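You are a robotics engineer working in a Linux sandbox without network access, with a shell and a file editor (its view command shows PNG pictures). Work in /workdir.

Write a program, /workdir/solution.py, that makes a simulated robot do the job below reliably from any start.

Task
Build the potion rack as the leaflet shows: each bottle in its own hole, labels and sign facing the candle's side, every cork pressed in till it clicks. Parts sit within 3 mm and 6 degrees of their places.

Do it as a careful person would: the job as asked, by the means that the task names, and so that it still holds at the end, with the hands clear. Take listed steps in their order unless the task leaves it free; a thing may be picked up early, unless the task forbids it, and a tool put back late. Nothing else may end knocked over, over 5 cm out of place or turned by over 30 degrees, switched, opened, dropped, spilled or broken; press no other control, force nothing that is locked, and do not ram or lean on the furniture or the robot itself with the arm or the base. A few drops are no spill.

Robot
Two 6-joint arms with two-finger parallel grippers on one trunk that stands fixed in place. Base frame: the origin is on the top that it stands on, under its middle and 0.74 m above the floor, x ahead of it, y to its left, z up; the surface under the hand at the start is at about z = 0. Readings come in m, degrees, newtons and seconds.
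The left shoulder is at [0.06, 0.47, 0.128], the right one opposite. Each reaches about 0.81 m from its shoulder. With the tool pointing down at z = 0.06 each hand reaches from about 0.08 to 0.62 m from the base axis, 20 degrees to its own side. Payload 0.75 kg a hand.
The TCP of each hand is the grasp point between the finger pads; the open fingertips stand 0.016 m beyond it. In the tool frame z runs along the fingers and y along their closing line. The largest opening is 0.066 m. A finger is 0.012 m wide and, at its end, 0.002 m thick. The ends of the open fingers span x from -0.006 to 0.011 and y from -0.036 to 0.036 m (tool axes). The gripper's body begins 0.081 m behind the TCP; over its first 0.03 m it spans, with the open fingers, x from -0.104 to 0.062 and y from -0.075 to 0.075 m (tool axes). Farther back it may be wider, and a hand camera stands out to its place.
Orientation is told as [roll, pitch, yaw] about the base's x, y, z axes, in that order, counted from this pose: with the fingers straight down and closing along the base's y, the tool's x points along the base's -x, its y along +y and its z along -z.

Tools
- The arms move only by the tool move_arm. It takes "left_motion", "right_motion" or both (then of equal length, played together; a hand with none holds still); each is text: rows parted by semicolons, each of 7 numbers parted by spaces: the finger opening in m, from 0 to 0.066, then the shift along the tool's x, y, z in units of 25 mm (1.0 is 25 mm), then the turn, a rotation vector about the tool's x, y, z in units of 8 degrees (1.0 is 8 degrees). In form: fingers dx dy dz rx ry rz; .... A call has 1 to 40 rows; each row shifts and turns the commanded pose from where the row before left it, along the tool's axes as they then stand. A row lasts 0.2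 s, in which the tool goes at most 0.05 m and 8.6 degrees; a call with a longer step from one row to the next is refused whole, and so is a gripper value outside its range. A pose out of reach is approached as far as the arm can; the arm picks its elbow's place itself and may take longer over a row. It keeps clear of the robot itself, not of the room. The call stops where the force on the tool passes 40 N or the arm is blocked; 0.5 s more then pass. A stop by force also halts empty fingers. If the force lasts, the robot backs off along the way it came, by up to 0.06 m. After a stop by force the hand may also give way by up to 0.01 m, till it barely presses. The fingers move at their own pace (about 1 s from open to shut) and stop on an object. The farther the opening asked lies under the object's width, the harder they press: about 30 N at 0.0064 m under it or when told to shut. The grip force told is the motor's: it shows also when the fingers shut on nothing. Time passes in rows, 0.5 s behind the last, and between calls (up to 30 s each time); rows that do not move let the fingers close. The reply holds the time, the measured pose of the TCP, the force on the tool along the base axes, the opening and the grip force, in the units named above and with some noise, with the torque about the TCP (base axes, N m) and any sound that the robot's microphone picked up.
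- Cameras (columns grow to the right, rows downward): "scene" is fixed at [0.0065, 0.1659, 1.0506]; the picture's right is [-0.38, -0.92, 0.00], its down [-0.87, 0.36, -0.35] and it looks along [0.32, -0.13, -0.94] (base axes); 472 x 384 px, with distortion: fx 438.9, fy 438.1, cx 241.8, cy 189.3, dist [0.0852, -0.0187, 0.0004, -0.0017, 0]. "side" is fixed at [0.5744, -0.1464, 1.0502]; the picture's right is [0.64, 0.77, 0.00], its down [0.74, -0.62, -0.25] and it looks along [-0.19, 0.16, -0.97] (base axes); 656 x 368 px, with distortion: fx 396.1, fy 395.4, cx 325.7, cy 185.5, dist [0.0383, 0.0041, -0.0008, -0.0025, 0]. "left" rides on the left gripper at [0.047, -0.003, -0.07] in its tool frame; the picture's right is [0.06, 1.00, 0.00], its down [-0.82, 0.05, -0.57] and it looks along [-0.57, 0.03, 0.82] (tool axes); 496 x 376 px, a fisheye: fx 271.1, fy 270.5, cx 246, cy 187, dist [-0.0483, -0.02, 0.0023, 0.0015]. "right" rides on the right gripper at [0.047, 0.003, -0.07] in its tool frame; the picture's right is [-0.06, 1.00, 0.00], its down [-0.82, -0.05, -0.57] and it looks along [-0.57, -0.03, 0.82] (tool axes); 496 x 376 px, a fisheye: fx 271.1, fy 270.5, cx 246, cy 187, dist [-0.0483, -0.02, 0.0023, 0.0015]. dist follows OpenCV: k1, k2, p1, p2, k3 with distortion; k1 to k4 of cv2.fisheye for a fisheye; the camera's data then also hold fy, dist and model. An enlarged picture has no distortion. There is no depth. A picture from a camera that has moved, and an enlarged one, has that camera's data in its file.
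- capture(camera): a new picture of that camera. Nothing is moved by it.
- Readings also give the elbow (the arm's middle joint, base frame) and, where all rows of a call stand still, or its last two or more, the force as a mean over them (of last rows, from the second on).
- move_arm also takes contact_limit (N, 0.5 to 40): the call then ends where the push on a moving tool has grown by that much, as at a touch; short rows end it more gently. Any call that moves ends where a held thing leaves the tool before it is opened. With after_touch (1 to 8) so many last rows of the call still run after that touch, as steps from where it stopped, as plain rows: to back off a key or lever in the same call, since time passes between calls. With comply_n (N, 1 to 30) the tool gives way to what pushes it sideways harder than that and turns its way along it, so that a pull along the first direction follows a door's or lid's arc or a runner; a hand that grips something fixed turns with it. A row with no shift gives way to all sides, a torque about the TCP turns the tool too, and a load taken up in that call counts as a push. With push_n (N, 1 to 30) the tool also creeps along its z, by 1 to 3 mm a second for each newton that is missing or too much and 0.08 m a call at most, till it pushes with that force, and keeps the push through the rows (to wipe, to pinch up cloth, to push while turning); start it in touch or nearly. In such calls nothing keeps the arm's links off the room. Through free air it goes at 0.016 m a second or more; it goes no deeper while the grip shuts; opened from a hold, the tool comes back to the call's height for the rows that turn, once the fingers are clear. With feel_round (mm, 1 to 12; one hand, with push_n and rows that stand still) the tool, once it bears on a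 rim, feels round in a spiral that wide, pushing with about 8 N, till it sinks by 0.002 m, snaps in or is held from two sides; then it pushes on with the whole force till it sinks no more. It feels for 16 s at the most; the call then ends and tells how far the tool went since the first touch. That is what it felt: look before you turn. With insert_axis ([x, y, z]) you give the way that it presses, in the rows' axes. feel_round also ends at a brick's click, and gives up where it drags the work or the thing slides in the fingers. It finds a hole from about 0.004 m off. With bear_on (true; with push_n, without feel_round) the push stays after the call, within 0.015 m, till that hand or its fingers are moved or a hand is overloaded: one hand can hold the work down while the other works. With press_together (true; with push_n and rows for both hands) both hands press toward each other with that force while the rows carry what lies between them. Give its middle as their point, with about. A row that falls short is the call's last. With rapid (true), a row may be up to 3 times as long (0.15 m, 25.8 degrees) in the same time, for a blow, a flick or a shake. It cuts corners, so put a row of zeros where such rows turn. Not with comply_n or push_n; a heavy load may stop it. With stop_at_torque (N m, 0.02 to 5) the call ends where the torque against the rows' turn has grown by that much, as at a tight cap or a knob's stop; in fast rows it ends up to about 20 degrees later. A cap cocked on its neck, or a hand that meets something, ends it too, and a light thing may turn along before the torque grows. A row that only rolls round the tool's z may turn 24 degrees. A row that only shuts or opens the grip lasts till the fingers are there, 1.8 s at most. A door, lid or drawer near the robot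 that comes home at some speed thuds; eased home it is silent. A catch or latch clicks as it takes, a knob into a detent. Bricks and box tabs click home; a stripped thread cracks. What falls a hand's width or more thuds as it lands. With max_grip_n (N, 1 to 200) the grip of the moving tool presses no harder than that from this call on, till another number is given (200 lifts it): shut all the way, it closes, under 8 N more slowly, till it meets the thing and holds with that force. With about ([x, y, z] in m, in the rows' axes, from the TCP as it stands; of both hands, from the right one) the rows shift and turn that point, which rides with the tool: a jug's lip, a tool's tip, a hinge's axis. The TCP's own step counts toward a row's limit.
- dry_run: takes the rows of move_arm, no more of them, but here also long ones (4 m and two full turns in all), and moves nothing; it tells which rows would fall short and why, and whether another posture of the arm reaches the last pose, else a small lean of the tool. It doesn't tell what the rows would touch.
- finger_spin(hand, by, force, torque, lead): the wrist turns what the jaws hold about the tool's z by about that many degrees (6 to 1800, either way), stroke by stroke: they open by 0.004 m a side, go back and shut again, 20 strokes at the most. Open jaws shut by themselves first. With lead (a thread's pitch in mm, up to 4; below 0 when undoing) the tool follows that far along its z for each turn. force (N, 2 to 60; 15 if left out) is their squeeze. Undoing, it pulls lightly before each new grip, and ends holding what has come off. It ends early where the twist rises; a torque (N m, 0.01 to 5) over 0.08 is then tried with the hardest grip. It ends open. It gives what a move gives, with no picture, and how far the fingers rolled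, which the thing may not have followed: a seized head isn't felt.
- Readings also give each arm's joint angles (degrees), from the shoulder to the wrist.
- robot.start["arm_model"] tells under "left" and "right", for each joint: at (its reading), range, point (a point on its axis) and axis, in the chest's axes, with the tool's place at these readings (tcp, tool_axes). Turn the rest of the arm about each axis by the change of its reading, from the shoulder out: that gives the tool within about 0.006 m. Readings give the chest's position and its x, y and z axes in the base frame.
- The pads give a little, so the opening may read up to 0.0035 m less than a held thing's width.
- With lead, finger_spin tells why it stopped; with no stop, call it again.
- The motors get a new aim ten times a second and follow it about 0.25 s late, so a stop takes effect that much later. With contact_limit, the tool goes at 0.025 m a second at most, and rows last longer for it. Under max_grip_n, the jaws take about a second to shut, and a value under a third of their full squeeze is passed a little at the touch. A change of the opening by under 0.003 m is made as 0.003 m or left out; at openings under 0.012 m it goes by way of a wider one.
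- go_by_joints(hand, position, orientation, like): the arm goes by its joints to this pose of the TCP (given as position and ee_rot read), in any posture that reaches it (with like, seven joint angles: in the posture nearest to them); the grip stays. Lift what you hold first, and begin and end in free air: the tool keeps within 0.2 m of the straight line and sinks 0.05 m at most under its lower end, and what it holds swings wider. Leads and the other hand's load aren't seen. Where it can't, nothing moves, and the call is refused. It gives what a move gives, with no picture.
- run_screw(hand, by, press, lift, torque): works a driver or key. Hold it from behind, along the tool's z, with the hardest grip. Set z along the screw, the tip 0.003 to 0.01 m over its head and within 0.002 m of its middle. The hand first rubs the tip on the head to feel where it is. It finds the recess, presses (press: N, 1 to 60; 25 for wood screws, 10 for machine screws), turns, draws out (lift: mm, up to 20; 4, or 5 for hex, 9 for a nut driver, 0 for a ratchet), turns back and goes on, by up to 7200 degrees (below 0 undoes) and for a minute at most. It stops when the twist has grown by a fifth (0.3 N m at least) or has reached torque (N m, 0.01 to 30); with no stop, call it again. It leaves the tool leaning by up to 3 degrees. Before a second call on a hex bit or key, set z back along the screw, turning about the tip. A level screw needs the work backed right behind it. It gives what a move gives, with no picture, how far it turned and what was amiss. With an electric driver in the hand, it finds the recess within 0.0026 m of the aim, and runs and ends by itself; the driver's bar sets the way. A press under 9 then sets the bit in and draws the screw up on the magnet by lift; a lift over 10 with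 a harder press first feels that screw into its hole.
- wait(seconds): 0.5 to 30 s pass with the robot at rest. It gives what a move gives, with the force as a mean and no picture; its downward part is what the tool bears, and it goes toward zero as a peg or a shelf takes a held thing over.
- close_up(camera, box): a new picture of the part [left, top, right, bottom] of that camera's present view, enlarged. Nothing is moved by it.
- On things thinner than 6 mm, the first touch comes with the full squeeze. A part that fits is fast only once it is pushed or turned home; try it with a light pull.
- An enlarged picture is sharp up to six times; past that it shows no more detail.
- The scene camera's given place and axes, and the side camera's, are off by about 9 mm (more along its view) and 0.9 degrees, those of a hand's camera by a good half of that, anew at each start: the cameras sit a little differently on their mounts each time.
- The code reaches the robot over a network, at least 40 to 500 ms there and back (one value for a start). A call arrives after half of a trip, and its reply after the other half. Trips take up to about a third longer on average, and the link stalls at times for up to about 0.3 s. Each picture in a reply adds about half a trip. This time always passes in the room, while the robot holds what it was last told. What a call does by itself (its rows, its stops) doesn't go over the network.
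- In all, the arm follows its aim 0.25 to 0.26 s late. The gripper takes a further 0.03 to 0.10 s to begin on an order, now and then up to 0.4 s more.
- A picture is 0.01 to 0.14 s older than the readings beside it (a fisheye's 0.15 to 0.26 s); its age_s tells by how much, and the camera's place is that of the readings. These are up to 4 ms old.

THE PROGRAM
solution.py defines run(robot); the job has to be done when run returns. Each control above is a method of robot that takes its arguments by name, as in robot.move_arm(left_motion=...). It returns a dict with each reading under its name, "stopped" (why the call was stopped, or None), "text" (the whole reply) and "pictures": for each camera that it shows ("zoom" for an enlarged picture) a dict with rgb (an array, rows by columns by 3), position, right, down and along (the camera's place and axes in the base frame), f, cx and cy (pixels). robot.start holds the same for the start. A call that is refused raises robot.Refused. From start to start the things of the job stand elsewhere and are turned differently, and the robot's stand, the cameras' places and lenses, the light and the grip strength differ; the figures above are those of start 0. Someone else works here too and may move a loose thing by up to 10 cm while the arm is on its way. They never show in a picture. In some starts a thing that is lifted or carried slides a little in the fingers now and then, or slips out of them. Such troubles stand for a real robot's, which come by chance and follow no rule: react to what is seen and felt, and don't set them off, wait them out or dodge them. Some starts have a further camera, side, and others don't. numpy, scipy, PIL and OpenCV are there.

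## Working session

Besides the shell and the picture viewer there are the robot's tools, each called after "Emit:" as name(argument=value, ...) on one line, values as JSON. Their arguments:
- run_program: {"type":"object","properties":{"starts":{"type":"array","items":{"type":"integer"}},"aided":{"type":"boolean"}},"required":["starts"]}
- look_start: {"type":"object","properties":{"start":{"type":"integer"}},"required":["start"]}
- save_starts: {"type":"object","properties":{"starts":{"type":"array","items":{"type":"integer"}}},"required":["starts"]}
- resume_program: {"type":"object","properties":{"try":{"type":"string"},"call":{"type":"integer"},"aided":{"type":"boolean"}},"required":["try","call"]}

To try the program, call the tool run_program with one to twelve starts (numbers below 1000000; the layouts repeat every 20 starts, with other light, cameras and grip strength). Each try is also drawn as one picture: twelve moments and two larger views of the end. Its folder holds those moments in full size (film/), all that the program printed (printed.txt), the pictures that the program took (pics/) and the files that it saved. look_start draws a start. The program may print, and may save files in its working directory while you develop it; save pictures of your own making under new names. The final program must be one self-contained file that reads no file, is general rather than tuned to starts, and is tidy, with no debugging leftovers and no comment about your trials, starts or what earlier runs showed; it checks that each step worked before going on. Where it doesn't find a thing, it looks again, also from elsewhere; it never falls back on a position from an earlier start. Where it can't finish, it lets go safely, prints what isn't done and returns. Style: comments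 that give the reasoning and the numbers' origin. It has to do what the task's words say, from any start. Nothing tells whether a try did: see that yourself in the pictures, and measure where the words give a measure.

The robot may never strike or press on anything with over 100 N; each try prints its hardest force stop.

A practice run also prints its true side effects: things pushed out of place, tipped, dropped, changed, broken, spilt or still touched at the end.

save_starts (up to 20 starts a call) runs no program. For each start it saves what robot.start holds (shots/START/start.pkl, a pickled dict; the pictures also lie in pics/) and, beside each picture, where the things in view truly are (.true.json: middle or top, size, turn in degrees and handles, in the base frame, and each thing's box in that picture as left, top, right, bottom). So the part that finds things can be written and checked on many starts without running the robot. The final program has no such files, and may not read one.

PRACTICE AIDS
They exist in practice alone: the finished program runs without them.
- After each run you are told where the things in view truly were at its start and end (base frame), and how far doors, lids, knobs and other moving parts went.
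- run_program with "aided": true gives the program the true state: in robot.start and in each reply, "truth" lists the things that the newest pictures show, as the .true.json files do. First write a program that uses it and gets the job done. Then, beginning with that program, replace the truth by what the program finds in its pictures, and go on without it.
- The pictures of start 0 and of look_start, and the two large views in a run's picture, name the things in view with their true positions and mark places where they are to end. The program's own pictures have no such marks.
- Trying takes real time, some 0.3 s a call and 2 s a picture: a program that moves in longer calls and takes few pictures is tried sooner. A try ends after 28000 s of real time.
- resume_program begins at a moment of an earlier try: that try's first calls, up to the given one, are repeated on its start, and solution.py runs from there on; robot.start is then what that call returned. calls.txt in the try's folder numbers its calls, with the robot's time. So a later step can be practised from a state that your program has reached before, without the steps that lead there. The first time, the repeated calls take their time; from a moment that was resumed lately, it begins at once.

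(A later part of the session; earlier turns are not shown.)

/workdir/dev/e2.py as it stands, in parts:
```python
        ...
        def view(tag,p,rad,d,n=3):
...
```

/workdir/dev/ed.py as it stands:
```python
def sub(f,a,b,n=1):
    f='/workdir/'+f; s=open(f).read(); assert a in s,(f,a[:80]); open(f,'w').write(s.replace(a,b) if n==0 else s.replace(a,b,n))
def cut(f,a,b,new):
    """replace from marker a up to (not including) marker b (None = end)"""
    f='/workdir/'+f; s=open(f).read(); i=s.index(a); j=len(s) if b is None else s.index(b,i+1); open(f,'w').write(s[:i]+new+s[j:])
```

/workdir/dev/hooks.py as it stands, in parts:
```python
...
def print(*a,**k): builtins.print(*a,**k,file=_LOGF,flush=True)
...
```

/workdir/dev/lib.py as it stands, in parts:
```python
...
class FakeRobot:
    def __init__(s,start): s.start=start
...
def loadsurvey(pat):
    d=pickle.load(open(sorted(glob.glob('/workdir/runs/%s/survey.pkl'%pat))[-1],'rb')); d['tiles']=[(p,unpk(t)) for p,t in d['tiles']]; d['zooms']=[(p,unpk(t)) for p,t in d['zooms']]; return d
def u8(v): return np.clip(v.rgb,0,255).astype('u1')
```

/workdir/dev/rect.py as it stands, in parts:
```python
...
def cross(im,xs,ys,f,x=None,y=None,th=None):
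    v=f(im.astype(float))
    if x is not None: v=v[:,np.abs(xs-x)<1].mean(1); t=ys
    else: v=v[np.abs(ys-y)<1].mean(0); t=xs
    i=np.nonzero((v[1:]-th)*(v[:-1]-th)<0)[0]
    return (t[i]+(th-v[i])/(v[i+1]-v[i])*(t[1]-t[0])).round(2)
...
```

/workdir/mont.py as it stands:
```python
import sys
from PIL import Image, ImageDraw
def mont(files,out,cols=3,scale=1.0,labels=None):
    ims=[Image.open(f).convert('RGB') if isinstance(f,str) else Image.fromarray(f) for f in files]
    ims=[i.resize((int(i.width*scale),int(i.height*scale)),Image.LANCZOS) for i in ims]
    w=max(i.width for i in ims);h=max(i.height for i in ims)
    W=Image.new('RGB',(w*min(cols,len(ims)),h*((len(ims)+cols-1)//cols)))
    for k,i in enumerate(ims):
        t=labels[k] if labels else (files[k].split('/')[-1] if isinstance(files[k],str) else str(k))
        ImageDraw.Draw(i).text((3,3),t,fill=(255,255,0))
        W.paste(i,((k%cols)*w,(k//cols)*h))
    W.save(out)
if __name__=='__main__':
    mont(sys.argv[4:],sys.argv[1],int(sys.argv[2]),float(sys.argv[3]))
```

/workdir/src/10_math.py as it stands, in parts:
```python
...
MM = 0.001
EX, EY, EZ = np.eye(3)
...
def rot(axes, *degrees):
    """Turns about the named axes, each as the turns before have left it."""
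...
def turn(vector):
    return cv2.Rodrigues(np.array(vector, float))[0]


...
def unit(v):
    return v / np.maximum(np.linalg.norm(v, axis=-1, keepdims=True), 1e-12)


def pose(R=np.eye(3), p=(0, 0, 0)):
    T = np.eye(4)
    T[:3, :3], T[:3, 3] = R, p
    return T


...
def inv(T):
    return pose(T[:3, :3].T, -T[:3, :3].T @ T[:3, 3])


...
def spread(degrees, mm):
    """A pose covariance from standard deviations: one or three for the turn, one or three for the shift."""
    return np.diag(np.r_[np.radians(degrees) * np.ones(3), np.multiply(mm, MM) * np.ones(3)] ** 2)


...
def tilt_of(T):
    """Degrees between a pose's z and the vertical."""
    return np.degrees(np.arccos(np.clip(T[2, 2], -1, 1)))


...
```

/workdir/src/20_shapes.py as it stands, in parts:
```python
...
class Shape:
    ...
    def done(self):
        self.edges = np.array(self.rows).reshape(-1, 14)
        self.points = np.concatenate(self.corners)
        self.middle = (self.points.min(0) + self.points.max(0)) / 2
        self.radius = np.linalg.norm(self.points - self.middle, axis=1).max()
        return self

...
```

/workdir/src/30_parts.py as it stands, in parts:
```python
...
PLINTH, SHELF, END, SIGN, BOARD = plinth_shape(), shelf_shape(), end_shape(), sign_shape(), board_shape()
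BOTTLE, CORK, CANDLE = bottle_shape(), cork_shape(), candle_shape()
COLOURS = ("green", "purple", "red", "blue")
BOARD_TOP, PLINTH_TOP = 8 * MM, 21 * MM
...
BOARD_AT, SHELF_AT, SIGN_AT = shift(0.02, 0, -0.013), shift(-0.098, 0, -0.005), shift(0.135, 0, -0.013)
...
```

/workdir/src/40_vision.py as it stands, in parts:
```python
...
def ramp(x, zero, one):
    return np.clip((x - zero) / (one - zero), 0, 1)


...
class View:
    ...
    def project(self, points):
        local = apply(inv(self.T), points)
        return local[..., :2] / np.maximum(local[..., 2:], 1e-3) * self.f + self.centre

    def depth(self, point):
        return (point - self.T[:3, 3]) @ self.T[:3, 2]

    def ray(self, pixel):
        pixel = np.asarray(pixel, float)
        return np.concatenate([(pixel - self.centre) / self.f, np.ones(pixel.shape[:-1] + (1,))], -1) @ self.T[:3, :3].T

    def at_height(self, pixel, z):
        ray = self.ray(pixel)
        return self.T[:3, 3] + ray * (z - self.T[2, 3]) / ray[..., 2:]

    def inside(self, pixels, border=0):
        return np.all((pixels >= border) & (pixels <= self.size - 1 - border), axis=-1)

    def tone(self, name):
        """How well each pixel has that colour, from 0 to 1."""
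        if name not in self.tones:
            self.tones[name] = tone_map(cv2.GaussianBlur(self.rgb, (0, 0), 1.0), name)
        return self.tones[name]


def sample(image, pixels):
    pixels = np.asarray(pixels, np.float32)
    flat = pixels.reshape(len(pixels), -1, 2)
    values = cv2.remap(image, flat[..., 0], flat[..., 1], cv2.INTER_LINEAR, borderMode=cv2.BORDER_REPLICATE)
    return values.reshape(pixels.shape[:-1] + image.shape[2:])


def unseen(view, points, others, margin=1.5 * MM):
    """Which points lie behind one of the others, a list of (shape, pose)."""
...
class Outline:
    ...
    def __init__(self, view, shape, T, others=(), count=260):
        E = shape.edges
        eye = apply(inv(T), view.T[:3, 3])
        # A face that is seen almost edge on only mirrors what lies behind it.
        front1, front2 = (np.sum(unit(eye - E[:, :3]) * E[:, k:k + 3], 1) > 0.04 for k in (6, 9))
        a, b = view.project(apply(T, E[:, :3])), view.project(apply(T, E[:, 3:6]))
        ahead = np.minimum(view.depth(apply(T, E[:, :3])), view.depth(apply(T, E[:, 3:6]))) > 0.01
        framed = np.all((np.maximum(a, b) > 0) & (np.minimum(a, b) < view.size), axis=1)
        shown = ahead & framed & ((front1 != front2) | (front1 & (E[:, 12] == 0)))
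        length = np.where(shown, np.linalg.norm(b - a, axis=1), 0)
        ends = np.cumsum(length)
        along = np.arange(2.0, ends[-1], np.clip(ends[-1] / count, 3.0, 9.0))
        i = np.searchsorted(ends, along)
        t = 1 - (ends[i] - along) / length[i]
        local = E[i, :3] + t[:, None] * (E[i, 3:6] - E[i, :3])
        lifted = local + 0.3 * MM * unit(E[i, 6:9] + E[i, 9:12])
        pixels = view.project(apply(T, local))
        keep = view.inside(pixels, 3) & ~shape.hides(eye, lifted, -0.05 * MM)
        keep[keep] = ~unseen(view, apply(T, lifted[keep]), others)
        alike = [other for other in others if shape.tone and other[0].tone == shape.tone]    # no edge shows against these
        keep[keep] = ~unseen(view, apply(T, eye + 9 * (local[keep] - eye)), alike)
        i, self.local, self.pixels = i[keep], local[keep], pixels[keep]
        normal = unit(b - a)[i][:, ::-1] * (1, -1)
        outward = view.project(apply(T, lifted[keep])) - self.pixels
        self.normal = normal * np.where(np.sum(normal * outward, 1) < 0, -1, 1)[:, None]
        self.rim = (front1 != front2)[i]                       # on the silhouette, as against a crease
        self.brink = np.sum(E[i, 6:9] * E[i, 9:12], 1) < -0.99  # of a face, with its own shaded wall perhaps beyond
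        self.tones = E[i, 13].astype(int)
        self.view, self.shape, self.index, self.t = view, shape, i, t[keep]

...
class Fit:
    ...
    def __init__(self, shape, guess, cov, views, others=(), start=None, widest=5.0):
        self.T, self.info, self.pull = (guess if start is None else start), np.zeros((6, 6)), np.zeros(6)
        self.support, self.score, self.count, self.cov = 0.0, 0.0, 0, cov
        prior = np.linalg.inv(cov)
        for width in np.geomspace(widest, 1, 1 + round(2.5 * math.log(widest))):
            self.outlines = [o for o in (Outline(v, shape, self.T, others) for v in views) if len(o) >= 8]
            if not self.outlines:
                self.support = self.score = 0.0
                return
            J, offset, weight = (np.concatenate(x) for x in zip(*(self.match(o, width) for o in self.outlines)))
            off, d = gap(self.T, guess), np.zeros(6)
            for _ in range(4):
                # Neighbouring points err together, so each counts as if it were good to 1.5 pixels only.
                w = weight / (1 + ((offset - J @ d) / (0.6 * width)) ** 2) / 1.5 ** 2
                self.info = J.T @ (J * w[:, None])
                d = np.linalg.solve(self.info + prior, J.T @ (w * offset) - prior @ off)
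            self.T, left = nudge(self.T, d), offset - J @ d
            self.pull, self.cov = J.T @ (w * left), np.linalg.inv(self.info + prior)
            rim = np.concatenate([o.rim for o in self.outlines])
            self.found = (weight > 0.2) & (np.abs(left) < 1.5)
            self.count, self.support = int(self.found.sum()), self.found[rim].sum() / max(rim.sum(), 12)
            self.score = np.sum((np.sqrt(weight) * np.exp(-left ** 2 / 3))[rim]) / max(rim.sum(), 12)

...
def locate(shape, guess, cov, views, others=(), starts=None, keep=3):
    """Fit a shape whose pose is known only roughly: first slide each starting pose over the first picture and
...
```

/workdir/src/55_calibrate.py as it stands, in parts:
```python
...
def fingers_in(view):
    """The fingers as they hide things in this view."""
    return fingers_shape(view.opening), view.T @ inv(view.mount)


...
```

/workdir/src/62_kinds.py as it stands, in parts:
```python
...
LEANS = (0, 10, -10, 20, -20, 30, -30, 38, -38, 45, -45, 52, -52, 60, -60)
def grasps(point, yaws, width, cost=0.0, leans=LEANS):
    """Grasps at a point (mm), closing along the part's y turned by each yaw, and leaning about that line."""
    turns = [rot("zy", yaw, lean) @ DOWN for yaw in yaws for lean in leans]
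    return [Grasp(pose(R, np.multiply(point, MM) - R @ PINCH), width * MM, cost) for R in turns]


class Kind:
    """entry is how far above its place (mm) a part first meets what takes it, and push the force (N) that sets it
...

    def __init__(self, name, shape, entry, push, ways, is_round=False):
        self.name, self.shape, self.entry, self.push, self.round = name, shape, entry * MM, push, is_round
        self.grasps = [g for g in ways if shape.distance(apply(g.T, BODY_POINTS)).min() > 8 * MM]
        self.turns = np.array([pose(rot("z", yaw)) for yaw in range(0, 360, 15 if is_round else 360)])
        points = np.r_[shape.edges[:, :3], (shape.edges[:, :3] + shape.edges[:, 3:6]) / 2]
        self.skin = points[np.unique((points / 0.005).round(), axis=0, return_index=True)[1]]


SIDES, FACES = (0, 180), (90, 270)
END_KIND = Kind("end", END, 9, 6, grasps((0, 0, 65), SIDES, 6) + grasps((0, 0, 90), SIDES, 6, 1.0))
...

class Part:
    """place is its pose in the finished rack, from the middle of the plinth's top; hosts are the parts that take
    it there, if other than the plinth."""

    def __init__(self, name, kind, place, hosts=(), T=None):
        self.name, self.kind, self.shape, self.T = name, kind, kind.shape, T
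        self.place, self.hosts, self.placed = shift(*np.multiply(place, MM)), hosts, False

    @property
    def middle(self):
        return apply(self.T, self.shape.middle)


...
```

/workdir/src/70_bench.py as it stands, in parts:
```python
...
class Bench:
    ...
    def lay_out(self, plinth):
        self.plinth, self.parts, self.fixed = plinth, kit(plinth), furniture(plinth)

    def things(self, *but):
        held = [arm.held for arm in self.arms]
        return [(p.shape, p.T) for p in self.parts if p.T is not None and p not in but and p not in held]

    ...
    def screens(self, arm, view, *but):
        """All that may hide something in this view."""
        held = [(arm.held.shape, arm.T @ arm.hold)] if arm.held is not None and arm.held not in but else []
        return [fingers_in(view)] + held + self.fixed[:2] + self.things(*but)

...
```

View /workdir/pics/m.png

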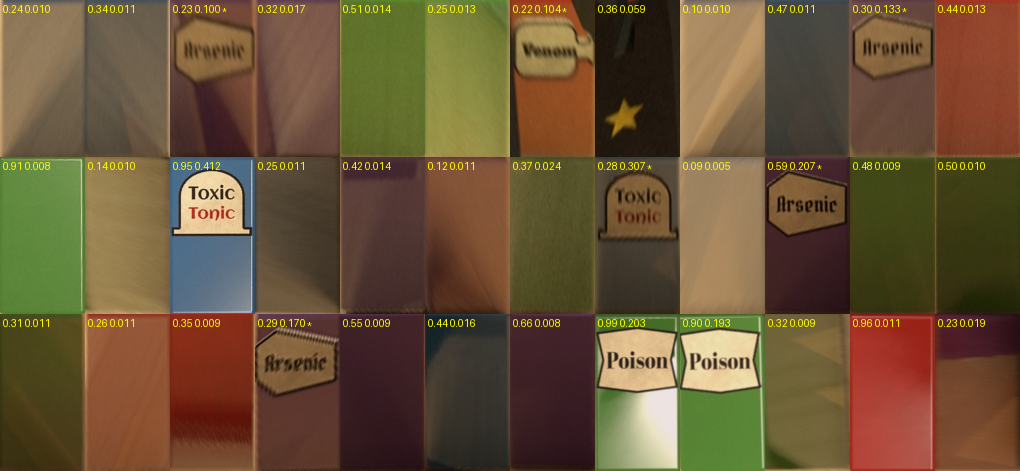

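```bash
cd /workdir && python3 - <<'E'
import json,glob
for s in (0,4,12,15):
    t=json.load(open(glob.glob('shots/%d/pics/*scene.true.json'%s)[0]))
    t=t if isinstance(t,list) else t.get('things',t)
    for x in t:
        if any(k in x['name'] for k in ('shirt','napkin','plinth')): print(s,{k:v for k,v in x.items() if k!='box'})
E
cat > src/73_search.py <<'E'

# ------------------------------------------------------------------ finding the loose parts

def covered(view, things):
    """Which pixels show one of these things."""
    mask = np.zeros(view.size[::-1], np.uint8)
    for points in (apply(T, corners) for shape, T in things for corners in shape.corners):
        a, b = (points[k] for k in np.triu_indices(len(points), 1))
        to_a, to_b = view.depth(a) - 0.02, view.depth(b) - 0.02         # cut off what is behind the camera
        cut = to_a * to_b < 0
        points = np.r_[points[view.depth(points) > 0.02], a[cut] + (b - a)[cut] * (to_a[cut] / (to_a - to_b)[cut])[:, None]]
        if len(points) > 2:
            cv2.fillConvexPoly(mask, cv2.convexHull(np.int32(view.project(points).clip(-3e4, 3e4))), 1)
    return mask


def spots(view, known, per_mm):
    """Pixels off the known things where edges of several directions meet, the clearest first. The wood's grain
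    and the board's rim run one way only."""
    colour = cv2.GaussianBlur(view.colour, (0, 0), 1.2)
    gx, gy = (cv2.Sobel(colour, cv2.CV_32F, *order) / 8 / (colour[..., :1] + 25) for order in ((1, 0), (0, 1)))
    strength = np.sqrt(np.sum(gx * gx + gy * gy, 2)) + 1e-6
    free = cv2.distanceTransform(1 - covered(view, known), cv2.DIST_L2, 3) > 4 * per_mm
    weight = ramp(strength, 0.01, 0.025) / strength ** 2 * free
    xx, xy, yy = (cv2.GaussianBlur(np.sum(a * b, 2) * weight, (0, 0), 8 * per_mm) for a, b in ((gx, gx), (gx, gy), (gy, gy)))
    least = (xx + yy) / 2 - np.hypot((xx - yy) / 2, xy)
    rows, columns = np.nonzero((least == cv2.dilate(least, np.ones((int(20 * per_mm),) * 2))) & (least > 0.045))
    return np.c_[columns, rows][np.argsort(-least[rows, columns])]


def resting(bench, shape, R, view, pixel):
    """The pose, turned as R, at which a shape rests on what is under it and has its middle at that pixel."""
    height = -((shape.points - shape.middle) @ R[2]).min()
    height += bench.ground(view.at_height(pixel, height + BOARD_TOP))
    return pose(R, view.at_height(pixel, height) - R @ shape.middle)


def merit(fit):
    """The length of silhouette (mm) that was found, less half of all that was looked for: a small shape that
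    happens to fit a detail of a large one scores less than that one."""
    return (fit.score - 0.45) * sum(o.length for o in fit.outlines) / MM


def recognise(bench, view, pixel, kind, screens):
    """The best fit of a kind of part, standing or lying in any way, near a pixel."""
    turns = list(kind.rests)
    rim = bench.off_rim(view.at_height(pixel, 0.03))
    if rim is not None:     # with one side on the board and one on the table it leans outward
        turns += [turn(np.cross(EZ, rim) * math.radians(16)) @ R for R in turns if R[2, 2] > 0.9]
    starts = [resting(bench, kind.shape, R, view, pixel) for R in turns]
    return locate(kind.shape, starts[0], spread([3, 3, 5], [9, 9, 2]), [view], screens, starts, 4)


def colour_of(view, T, screens):
    """A bottle's colour, or None if it isn't clear. Glare and mirrored wood count for no colour."""
    mask = covered(view, [(BOTTLE, T)])
    rows, columns = np.nonzero(mask > covered(view, screens[:1]))
    shares = np.array([view.tone(colour)[rows, columns].sum() for colour in COLOURS]) / mask.sum()
    print('   colour', shares.round(2))
    second, best = np.argsort(shares)[-2:]
    return COLOURS[best] if shares[best] > 0.06 + 2.5 * shares[second] else None


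def lettering(view, T, screens):
    """For each quarter turn of a bottle's pose, 1 if that puts the label on its -x face, -1 if that face is plain
    and 0 if it can't be seen. A label's letters lie 34 to 42 mm up; plain faces measure under 0.03, labels over 0.1."""
    y, z = np.meshgrid(np.linspace(-10, 10, 61), np.linspace(34, 42, 17))
    light, votes = np.log(view.colour[..., 0] + 10), []
    for quarter in QUARTERS:
        points = apply(T @ quarter, np.dstack([0 * y - 15, y, z]) * MM)
        pixels, facing = view.project(points), unit(points[8, 30] - view.T[:3, 3]) @ (T @ quarter)[:3, 0]
        if facing < 0.2 or not view.inside(pixels).all() or unseen(view, points[::4, ::6].reshape(-1, 3), screens).any():
            votes.append(0)
        else:
            face = sample(light, pixels)
            strokes = np.percentile(np.abs(face[:, 2:] - face[:, :-2]), 75)
            print('   strokes', round(facing, 2), round(strokes, 3))
            votes.append(int(strokes > 0.08) - int(strokes < 0.045))
    return np.array(votes)
E
cd dev && python3 - <<'E'
from ed import *
sub('src/40_vision.py','''        along = np.arange(2.0, ends[-1], np.clip(ends[-1] / count, 3.0, 9.0))''','''        pitch = np.clip(ends[-1] / count, 3.0, 9.0)
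        along = np.arange(2.0, ends[-1], pitch)''')
sub('src/40_vision.py','''        self.tones = E[i, 13].astype(int)''','''        self.length = pitch * np.sum(view.depth(apply(T, self.local[self.rim]))) / view.f
        self.tones = E[i, 13].astype(int)''')
sub('src/40_vision.py','''self.support, self.score, self.count, self.cov = 0.0, 0.0, 0, cov''','''self.support, self.score, self.count, self.cov, self.shape = 0.0, 0.0, 0, cov, shape''')
sub('src/62_kinds.py','''    def __init__(self, name, shape, entry, push, ways, is_round=False):
        self.name, self.shape, self.entry, self.push, self.round = name, shape, entry * MM, push, is_round''','''    def __init__(self, name, shape, entry, ways, rests, is_round=False):
        self.name, self.shape, self.entry, self.rests, self.round = name, shape, entry * MM, rests, is_round''')
cut('src/62_kinds.py','SIDES, FACES =','class Part','''def any_yaw(R, span=360, step=15):
    return [rot("z", yaw) @ R for yaw in range(0, span, step)]


SIDES, FACES = (0, 180), (90, 270)
UPRIGHT, LYING = np.eye(3), rot("y", 90)
QUARTERS = [pose(R) for R in any_yaw(UPRIGHT, step=90)]
END_KIND = Kind("end", END, 9, grasps((0, 0, 65), SIDES, 6) + grasps((0, 0, 90), SIDES, 6, 1.0), [])
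SHELF_KIND = Kind("shelf", SHELF, 96, grasps((0, 0, 1), SIDES, 15, leans=LEANS[:7]), [])
SIGN_KIND = Kind("sign", SIGN, 22, grasps((0, 0, 24), FACES, 4), [])
BOTTLE_KIND = Kind("bottle", BOTTLE, 22, grasps((0, 0, 42), SIDES + FACES, 30), any_yaw(UPRIGHT, 90) + any_yaw(LYING))
CORK_KIND = Kind("cork", CORK, 8, grasps((0, 0, 15), (0,), 19), [UPRIGHT, rot("y", 180)] + any_yaw(LYING, step=30), True)
CANDLE_KIND = Kind("candle", CANDLE, 8, grasps((0, 0, 32), (0,), 16), [UPRIGHT] + any_yaw(LYING), True)


''')
sub('src/70_bench.py','''    def things(self''','''    def ground(self, point):
        """The height of the plinth, the board or the table under a point."""
        for shape, T in ((PLINTH, self.plinth), (BOARD, self.plinth @ BOARD_AT)):
            if np.all(np.abs(apply(inv(T), point)[:2]) < shape.points.max(0)[:2]):
                return T[2, 3]
        return 0.0

    def off_rim(self, point):
        """The outward direction if a point is within 35 mm of the board's rim, else None."""
        T = self.plinth @ BOARD_AT
        local = apply(inv(T), point)[:2]
        beyond = np.abs(local) - BOARD.points.max(0)[:2]
        axis = beyond.argmax()
        return T[:3, axis] * np.sign(local[axis]) if abs(beyond[axis]) < 0.035 else None

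    def things(self''')
E
cat > s7.py <<'E'
from lib import *
import time
for s in (1,15,4,16,12):
    d=loadsurvey('*start%d'%s); b=Bench.__new__(Bench); b.lay_out(d['P']); b.arms=[]
    known=[x for x in b.fixed if x[0] is not BOARD]+b.things(); L=[apply(d['M'],t['centre']) for t in d['loose']]; hit=[[] for _ in L]; false=[]
    for p,v in d['tiles']:
        for k,px in enumerate(spots(v,known+[fingers_in(v)],v.f/v.depth(p)*MM)):
            ds=[np.linalg.norm(np.cross(unit(v.ray(px)),c-v.T[:3,3]))*1000 for c in L]; i=np.argmin(ds)
            if ds[i]<40: hit[i].append(round(ds[i]))
            else: false.append((apply(inv(d['P']),v.at_height(px,.01))[:2]*1000).round().astype(int).tolist())
    print(s,[(t['name'][:4],h) for t,h in zip(d['loose'],hit)]); print('   false',false)
E
python3 s7.py
```

```text
0 {'name': 'potion rack plinth', 'centre': [0.335, -0.015, 0.015], 'size': [0.236, 0.084, 0.013], 'yaw': -90.0, 'tilt': 0, 'foot_top_z': [0.008, 0.021]}
4 {'name': 'potion rack plinth', 'centre': [0.335, -0.065, 0.015], 'size': [0.236, 0.084, 0.013], 'yaw': -90.0, 'tilt': 0, 'foot_top_z': [0.008, 0.021]}
12 {'name': 'cotton napkin', 'centre': [0.304, -0.538, 0.023], 'corners': [[0.258, -0.485, 0.01], [0.264, -0.635, 0.001], [0.399, -0.581, 0.011], [0.351, -0.416, 0.001]], 'top_z': 0.073, 'own_corners': [[0.31, -0.548, 0.001], [0.264, -0.635, 0.001], [0.329, -0.564, 0.001], [0.351, -0.416, 0.001]], 'lies_open': 0.21}
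12 {'name': 'purple t-shirt', 'centre': [0.283, 0.43, 0.031], 'corners': [[0.182, 0.48, 0.004], [0.33, 0.315, 0.009], [0.382, 0.385, 0.002], [0.212, 0.529, 0.003]], 'top_z': 0.111, 'own_corners': [[0.204, 0.425, 0.001], [0.276, 0.433, 0.001], [0.333, 0.332, 0.001], [0.228, 0.506, 0.001]], 'lies_open': 0.2, 'neck': [0.367, 0.407, 0.005]}
12 {'name': 'potion rack plinth', 'centre': [0.285, -0.065, 0.015], 'size': [0.236, 0.084, 0.013], 'yaw': -90.0, 'tilt': 0, 'foot_top_z': [0.008, 0.021]}
15 {'name': 'potion rack plinth', 'centre': [0.335, -0.015, 0.015], 'size': [0.236, 0.084, 0.013], 'yaw': -90.0, 'tilt': 0, 'foot_top_z': [0.008, 0.021]}
1 [('poti', [17, 26]), ('poti', [15, 21, 17, 28, 26]), ('poti', [16]), ('poti', [16, 17, 22, 31, 35]), ('resi', [27, 15, 26, 17]), ('cork', [7, 5]), ('cork', [7, 7]), ('cork', [5, 5, 1]), ('cork', [5, 12])]
   false [[-125, -116], [-66, -108], [43, -121], [-119, -115], [-105, -66], [-68, -106], [-143, -326], [53, -410], [65, -440], [93, -424], [35, -384], [180, -325], [159, -321], [-105, -84], [-104, 62], [-107, 17], [-142, 324], [-129, 112], [17, 403], [38, 390], [-11, 399], [34, 449], [-25, 433], [-43, 445], [55, 412], [123, 319], [-131, 324], [179, 325], [122, 319]]
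15 [('poti', [36, 35, 17, 23, 34, 36]), ('poti', [13, 20, 14, 40]), ('poti', [31, 15, 38]), ('poti', [18, 15, 25, 25, 26]), ('resi', [17, 5, 13]), ('cork', [4, 5, 4, 2]), ('cork', [8]), ('cork', [6, 3]), ('cork', [15, 6, 9, 6])]
   false [[43, -119], [-143, -324], [-126, -117], [61, -436], [46, -412], [-28, -458], [-4, -465], [92, -421], [99, -390], [20, -421], [154, -318], [-133, -321], [123, -321], [157, -320], [124, -321], [-105, -84], [-142, 325], [-130, 116], [37, 391], [39, 446], [-40, 444], [55, 412], [-137, 322], [-13, 432], [122, 319], [178, 326], [122, 319]]
4 [('poti', [14, 14, 24, 30, 32]), ('poti', [25, 21, 37, 15, 16, 30, 27]), ('poti', [8, 8, 9, 11, 17, 39]), ('poti', [30, 5, 34, 25]), ('resi', [2, 21, 6]), ('cork', [2, 4]), ('cork', [8, 9]), ('cork', [2]), ('cork', [10, 7, 11, 9])]
   false [[-47, -109], [-119, -115], [-121, -116], [43, -121], [-71, -107], [-105, -65], [-106, -18], [190, -223], [42, -120], [-142, -326], [43, -408], [54, -411], [65, -439], [93, -424], [99, -391], [127, -322], [58, -351], [11, -315], [181, -326], [159, -322], [125, -323], [195, -228], [-48, 109], [-106, 67], [-31, 123], [-106, 66], [-54, -100], [-48, 109], [-141, 327], [-134, 108], [-232, 435], [16, 403], [39, 388], [88, 445], [58, 413], [39, 435], [124, 320], [151, 315], [-15, 426], [-6, 438], [178, 325], [123, 318]]
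16 [('poti', [15, 14, 25, 18, 25]), ('poti', [6, 10, 15, 12, 22, 17, 17, 20]), ('poti', [17, 23]), ('poti', [11, 15, 15, 20, 22, 16]), ('resi', [11, 2, 19, 17, 22, 8]), ('cork', [11, 4, 33, 30]), ('cork', [9]), ('cork', [8, 7]), ('cork', [6, 7])]
   false [[-122, -115], [-64, -109], [43, -120], [-67, -107], [192, -221], [42, -119], [43, -409], [54, -412], [66, -440], [153, -319], [100, -391], [94, -424], [37, -384], [58, -351], [-29, -436], [181, -326], [159, -321], [126, -323], [196, -228], [-64, 110], [15, 126], [-141, 325], [-134, 105], [-225, 380], [35, 447], [-10, 400], [-24, 433], [55, 413], [-39, 446], [123, 320], [161, 294], [179, 326], [122, 319]]
12 [('poti', [7, 15, 29, 24, 18, 32]), ('poti', [17, 26, 17, 17, 27, 31, 16, 30, 31]), ('poti', [24, 26, 33]), ('poti', [14, 15, 28, 27]), ('resi', [4, 11, 19, 14]), ('cork', []), ('cork', [7]), ('cork', [6, 6, 11, 7]), ('cork', [9, 10, 9])]
   false [[-120, -117], [-47, -109], [-121, -116], [-71, -107], [-104, -65], [42, -118], [190, -222], [53, -412], [41, -411], [66, -442], [152, -320], [99, -392], [93, -425], [35, -385], [57, -351], [-29, -437], [153, -353], [181, -328], [98, -396], [157, -319], [60, -348], [198, -230], [125, -322], [-103, 63], [-48, 108], [-106, -86], [-104, 64], [-105, 17], [-79, -84], [193, 219], [47, 108], [-140, 325], [69, 469], [89, 451], [28, 463], [-138, 324], [122, 320], [179, 327], [123, 319]]
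```

```bash
cd /workdir/dev && cat > s8.py <<'E'
from lib import *
import time
ims=[];lb=[]
for s in map(int,sys.argv[1:]):
    d=loadsurvey('*start%d'%s); b=Bench.__new__(Bench); b.lay_out(d['P']); b.arms=[]
    known=[x for x in b.fixed if x[0] is not BOARD]+b.things(); L=[apply(d['M'],t['centre']) for t in d['loose']]; t0=time.time(); false=[]; n=0
    for p,v in d['tiles']:
        sc=[fingers_in(v)]+b.fixed[:2]+b.things(); done=[]
        for k,px in enumerate(spots(v,known+[fingers_in(v)],v.f/v.depth(p)*MM)):
            if done and unseen(v,v.at_height(px,0)[None],done,0.012)[0]: continue
            fs=[recognise(b,v,px,K,sc) for K in (BOTTLE_KIND,CORK_KIND,CANDLE_KIND)]; ms=[merit(f) for f in fs]; f=fs[np.argmax(ms)]; n+=1
            m=apply(f.T,f.shape.middle); ds=[np.linalg.norm(m-c)*1000 for c in L]; i=np.argmin(ds)
            if ds[i]<40 or max(ms)>12: print(s,k,d['loose'][i]['name'][:4],d['loose'][i]['tilt'],'->','BcK'[np.argmax(ms)],'%.0fmm tilt %.0f'%(ds[i],tilt_of(f.T)),np.round(ms).astype(int),'%.2f %.2f'%(f.score,f.support))
            else: false.append(round(max(ms)))
            if max(ms)>15: done.append((f.shape,f.T))
    print(n,round(time.time()-t0),false)
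E
python3 s8.py 4 12
```

```text
4 0 cork 0 -> K 67mm tilt 90 [-1 13 16] 0.68 0.71
4 0 cork 0 -> c 2mm tilt 1 [-15  26  14] 0.86 0.98
4 1 resi 0 -> K 1mm tilt 0 [ 1  9 19] 0.93 1.00
4 3 cork 0 -> K 58mm tilt 89 [-18   7  21] 0.59 0.69
4 5 cork 0 -> B 115mm tilt 91 [40 14 34] 0.69 0.78
4 0 cork 0 -> c 1mm tilt 1 [-2 16 15] 0.92 0.96
4 1 cork 0 -> B 155mm tilt 89 [31  6 20] 0.94 0.98
4 2 cork 0 -> K 59mm tilt 90 [-24   2  20] 0.60 0.61
4 0 poti 90 -> K 24mm tilt 91 [-4  8 19] 0.57 0.64
4 2 poti 0 -> K 16mm tilt 4 [ 8  6 11] 0.58 0.61
4 3 cork 0 -> c 1mm tilt 1 [10 11  7] 0.65 0.69
4 4 poti 90 -> B 12mm tilt 90 [54 -5 13] 0.69 0.72
4 6 poti 0 -> c 37mm tilt 179 [ 5 12  3] 0.73 0.88
4 7 poti 0 -> B 15mm tilt 16 [9 5 2] 0.58 0.71
4 0 poti 90 -> B 1mm tilt 90 [30 11 13] 0.74 0.82
4 2 poti 0 -> B 1mm tilt 0 [65 11  6] 0.71 0.75
4 4 resi 0 -> K 22mm tilt 92 [-28   5  10] 0.53 0.65
4 5 cork 0 -> c 7mm tilt 1 [-12   8   4] 0.54 0.64
4 6 cork 0 -> c 2mm tilt 1 [-7 31  3] 0.86 0.98
4 7 resi 0 -> K 2mm tilt 1 [-14   0  36] 0.78 0.94
4 14 cork 0 -> B 68mm tilt 90 [39  2  8] 0.74 0.74
4 15 cork 0 -> K 39mm tilt 90 [-4 -6 -3] 0.43 0.49
4 0 cork 0 -> B 92mm tilt 89 [18 -5  4] 0.53 0.55
4 1 cork 0 -> c 1mm tilt 1 [-6 18  1] 0.86 0.94
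4 4 cork 0 -> B 150mm tilt 92 [31  8 15] 0.61 0.69
4 0 poti 0 -> c 223mm tilt 93 [ 3 12  1] 0.90 1.00
4 1 poti 0 -> B 237mm tilt 90 [45 11  9] 0.68 0.77
4 0 cork 0 -> B 247mm tilt 91 [18  0  6] 0.86 0.86
4 1 cork 0 -> B 99mm tilt 90 [20  9  5] 0.71 0.72
4 2 poti 0 -> K 223mm tilt 90 [-6 11 14] 0.54 0.54
4 0 poti 19 -> B 6mm tilt 17 [36  8  7] 0.65 0.72
4 1 poti 0 -> B 2mm tilt 0 [65  5  9] 0.72 0.78
4 6 poti 0 -> K 35mm tilt 91 [-20   2   2] 0.46 0.48
4 8 poti 0 -> B 190mm tilt 0 [15  5 14] 0.85 0.88
4 0 poti 19 -> B 2mm tilt 19 [28 11  5] 0.57 0.62
4 4 cork 0 -> c 3mm tilt 1 [-10  27  11] 0.85 0.98
4 6 poti 19 -> c 31mm tilt 91 [-18  -1  -3] 0.43 0.64
4 11 cork 0 -> B 63mm tilt 91 [26 -4 -3] 0.58 0.58
4 0 cork 0 -> c 2mm tilt 1 [-21  23  -4] 0.73 0.83
4 1 cork 0 -> B 85mm tilt 89 [15 -5  5] 0.52 0.48
4 2 cork 0 -> c 2mm tilt 0 [8 9 7] 0.88 1.00
61 41 [2, 4, 4, 12, -3, -2, 6, -5, -3, 3, 6, 11, 8, -10, 11, 11, 12, 8, 2, 0]
12 0 cork 0 -> c 2mm tilt 1 [-19  20   7] 0.77 0.91
12 1 poti 0 -> c 26mm tilt 90 [6 8 4] 0.85 1.00
12 0 resi 0 -> K 1mm tilt 0 [-50   3  27] 0.85 0.96
12 1 poti 0 -> B 23mm tilt 90 [5 2 1] 0.55 0.71
12 4 cork 0 -> K 101mm tilt 89 [30  7 33] 0.90 0.93
12 5 resi 0 -> K 87mm tilt 91 [-13  14  15] 0.54 0.62
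12 0 resi 0 -> K 1mm tilt 0 [-47   2  20] 0.75 0.90
12 1 cork 0 -> B 142mm tilt 91 [29  4 22] 0.94 1.00
12 0 poti 0 -> B 1mm tilt 0 [83 16  9] 0.80 0.84
12 2 poti 0 -> B 2mm tilt 0 [110  12   8] 0.90 0.99
12 7 cork 0 -> c 2mm tilt 2 [-1 27 12] 0.78 0.84
12 0 cork 0 -> K 22mm tilt 91 [ 5 15 25] 0.70 0.75
12 2 poti 0 -> B 2mm tilt 0 [88 -3 -5] 0.80 0.84
12 3 resi 0 -> K 23mm tilt 91 [-15   1   2] 0.47 0.55
12 4 resi 0 -> K 40mm tilt 0 [ 3 12 14] 0.90 1.00
12 5 cork 0 -> c 2mm tilt 1 [-40  28  -8] 0.79 0.89
12 10 cork 0 -> B 124mm tilt 89 [16 -3  9] 0.59 0.73
12 2 cork 0 -> B 126mm tilt 89 [17  7  1] 0.52 0.53
12 0 cork 0 -> B 154mm tilt 88 [18  8  1] 0.58 0.58
12 0 cork 0 -> c 2mm tilt 0 [-35  18  10] 0.73 0.84
12 1 cork 0 -> K 77mm tilt 90 [13 -2 13] 0.95 1.00
12 2 cork 0 -> B 151mm tilt 96 [21  5 12] 0.60 0.63
12 0 cork 0 -> c 2mm tilt 1 [ 6 21 17] 0.83 0.93
12 2 cork 0 -> B 89mm tilt 89 [29  5 18] 0.93 1.00
12 3 cork 0 -> K 60mm tilt 90 [-33   9  12] 0.54 0.57
12 0 poti 90 -> B 1mm tilt 90 [70  9 12] 0.96 0.99
12 0 poti 90 -> K 31mm tilt 7 [-6  5  7] 0.54 0.64
12 1 poti 87 -> B 1mm tilt 87 [101  15  12] 0.86 0.90
12 2 poti 87 -> K 106mm tilt 90 [10  4 14] 0.83 0.92
12 3 poti 90 -> c 18mm tilt 90 [0 6 1] 0.52 0.63
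12 5 poti 87 -> K 106mm tilt 90 [12  0 14] 0.83 0.88
12 6 cork 0 -> c 1mm tilt 1 [-3 27 -8] 0.84 0.93
12 8 poti 90 -> B 13mm tilt 89 [59 -7 -8] 0.70 0.75
12 1 cork 0 -> B 55mm tilt 90 [ 19 -10 -13] 0.53 0.49
58 37 [2, 12, 2, 11, -6, -5, 4, -3, -12, -6, -3, -3, 2, 1, 6, 11, 10, -3, 10, 4, 10, -1, 6, -4]
```

```bash
cd /workdir/dev && cat > s3.py <<'E'
from lib import *
ims=[];lb=[]
for name in ('candle','cork'):
  for s in (1,15,4,16,12):
    d=loadsurvey('*start%d'%s); k=0
    for t,v in d['zooms']:
        if name in t['name'] and k<(3 if name=='cork' else 2) or (name in t['name'] and t['tilt']>20): k+=1; ims.append(np.ascontiguousarray(u8(v)[68:428,68:428])); lb.append('%d %s'%(s,t['tilt']))
print(len(ims)); mont(ims[:28],'/workdir/pics/m.png',7,.5,lb)
E
python3 s3.py
```

```text
22
```

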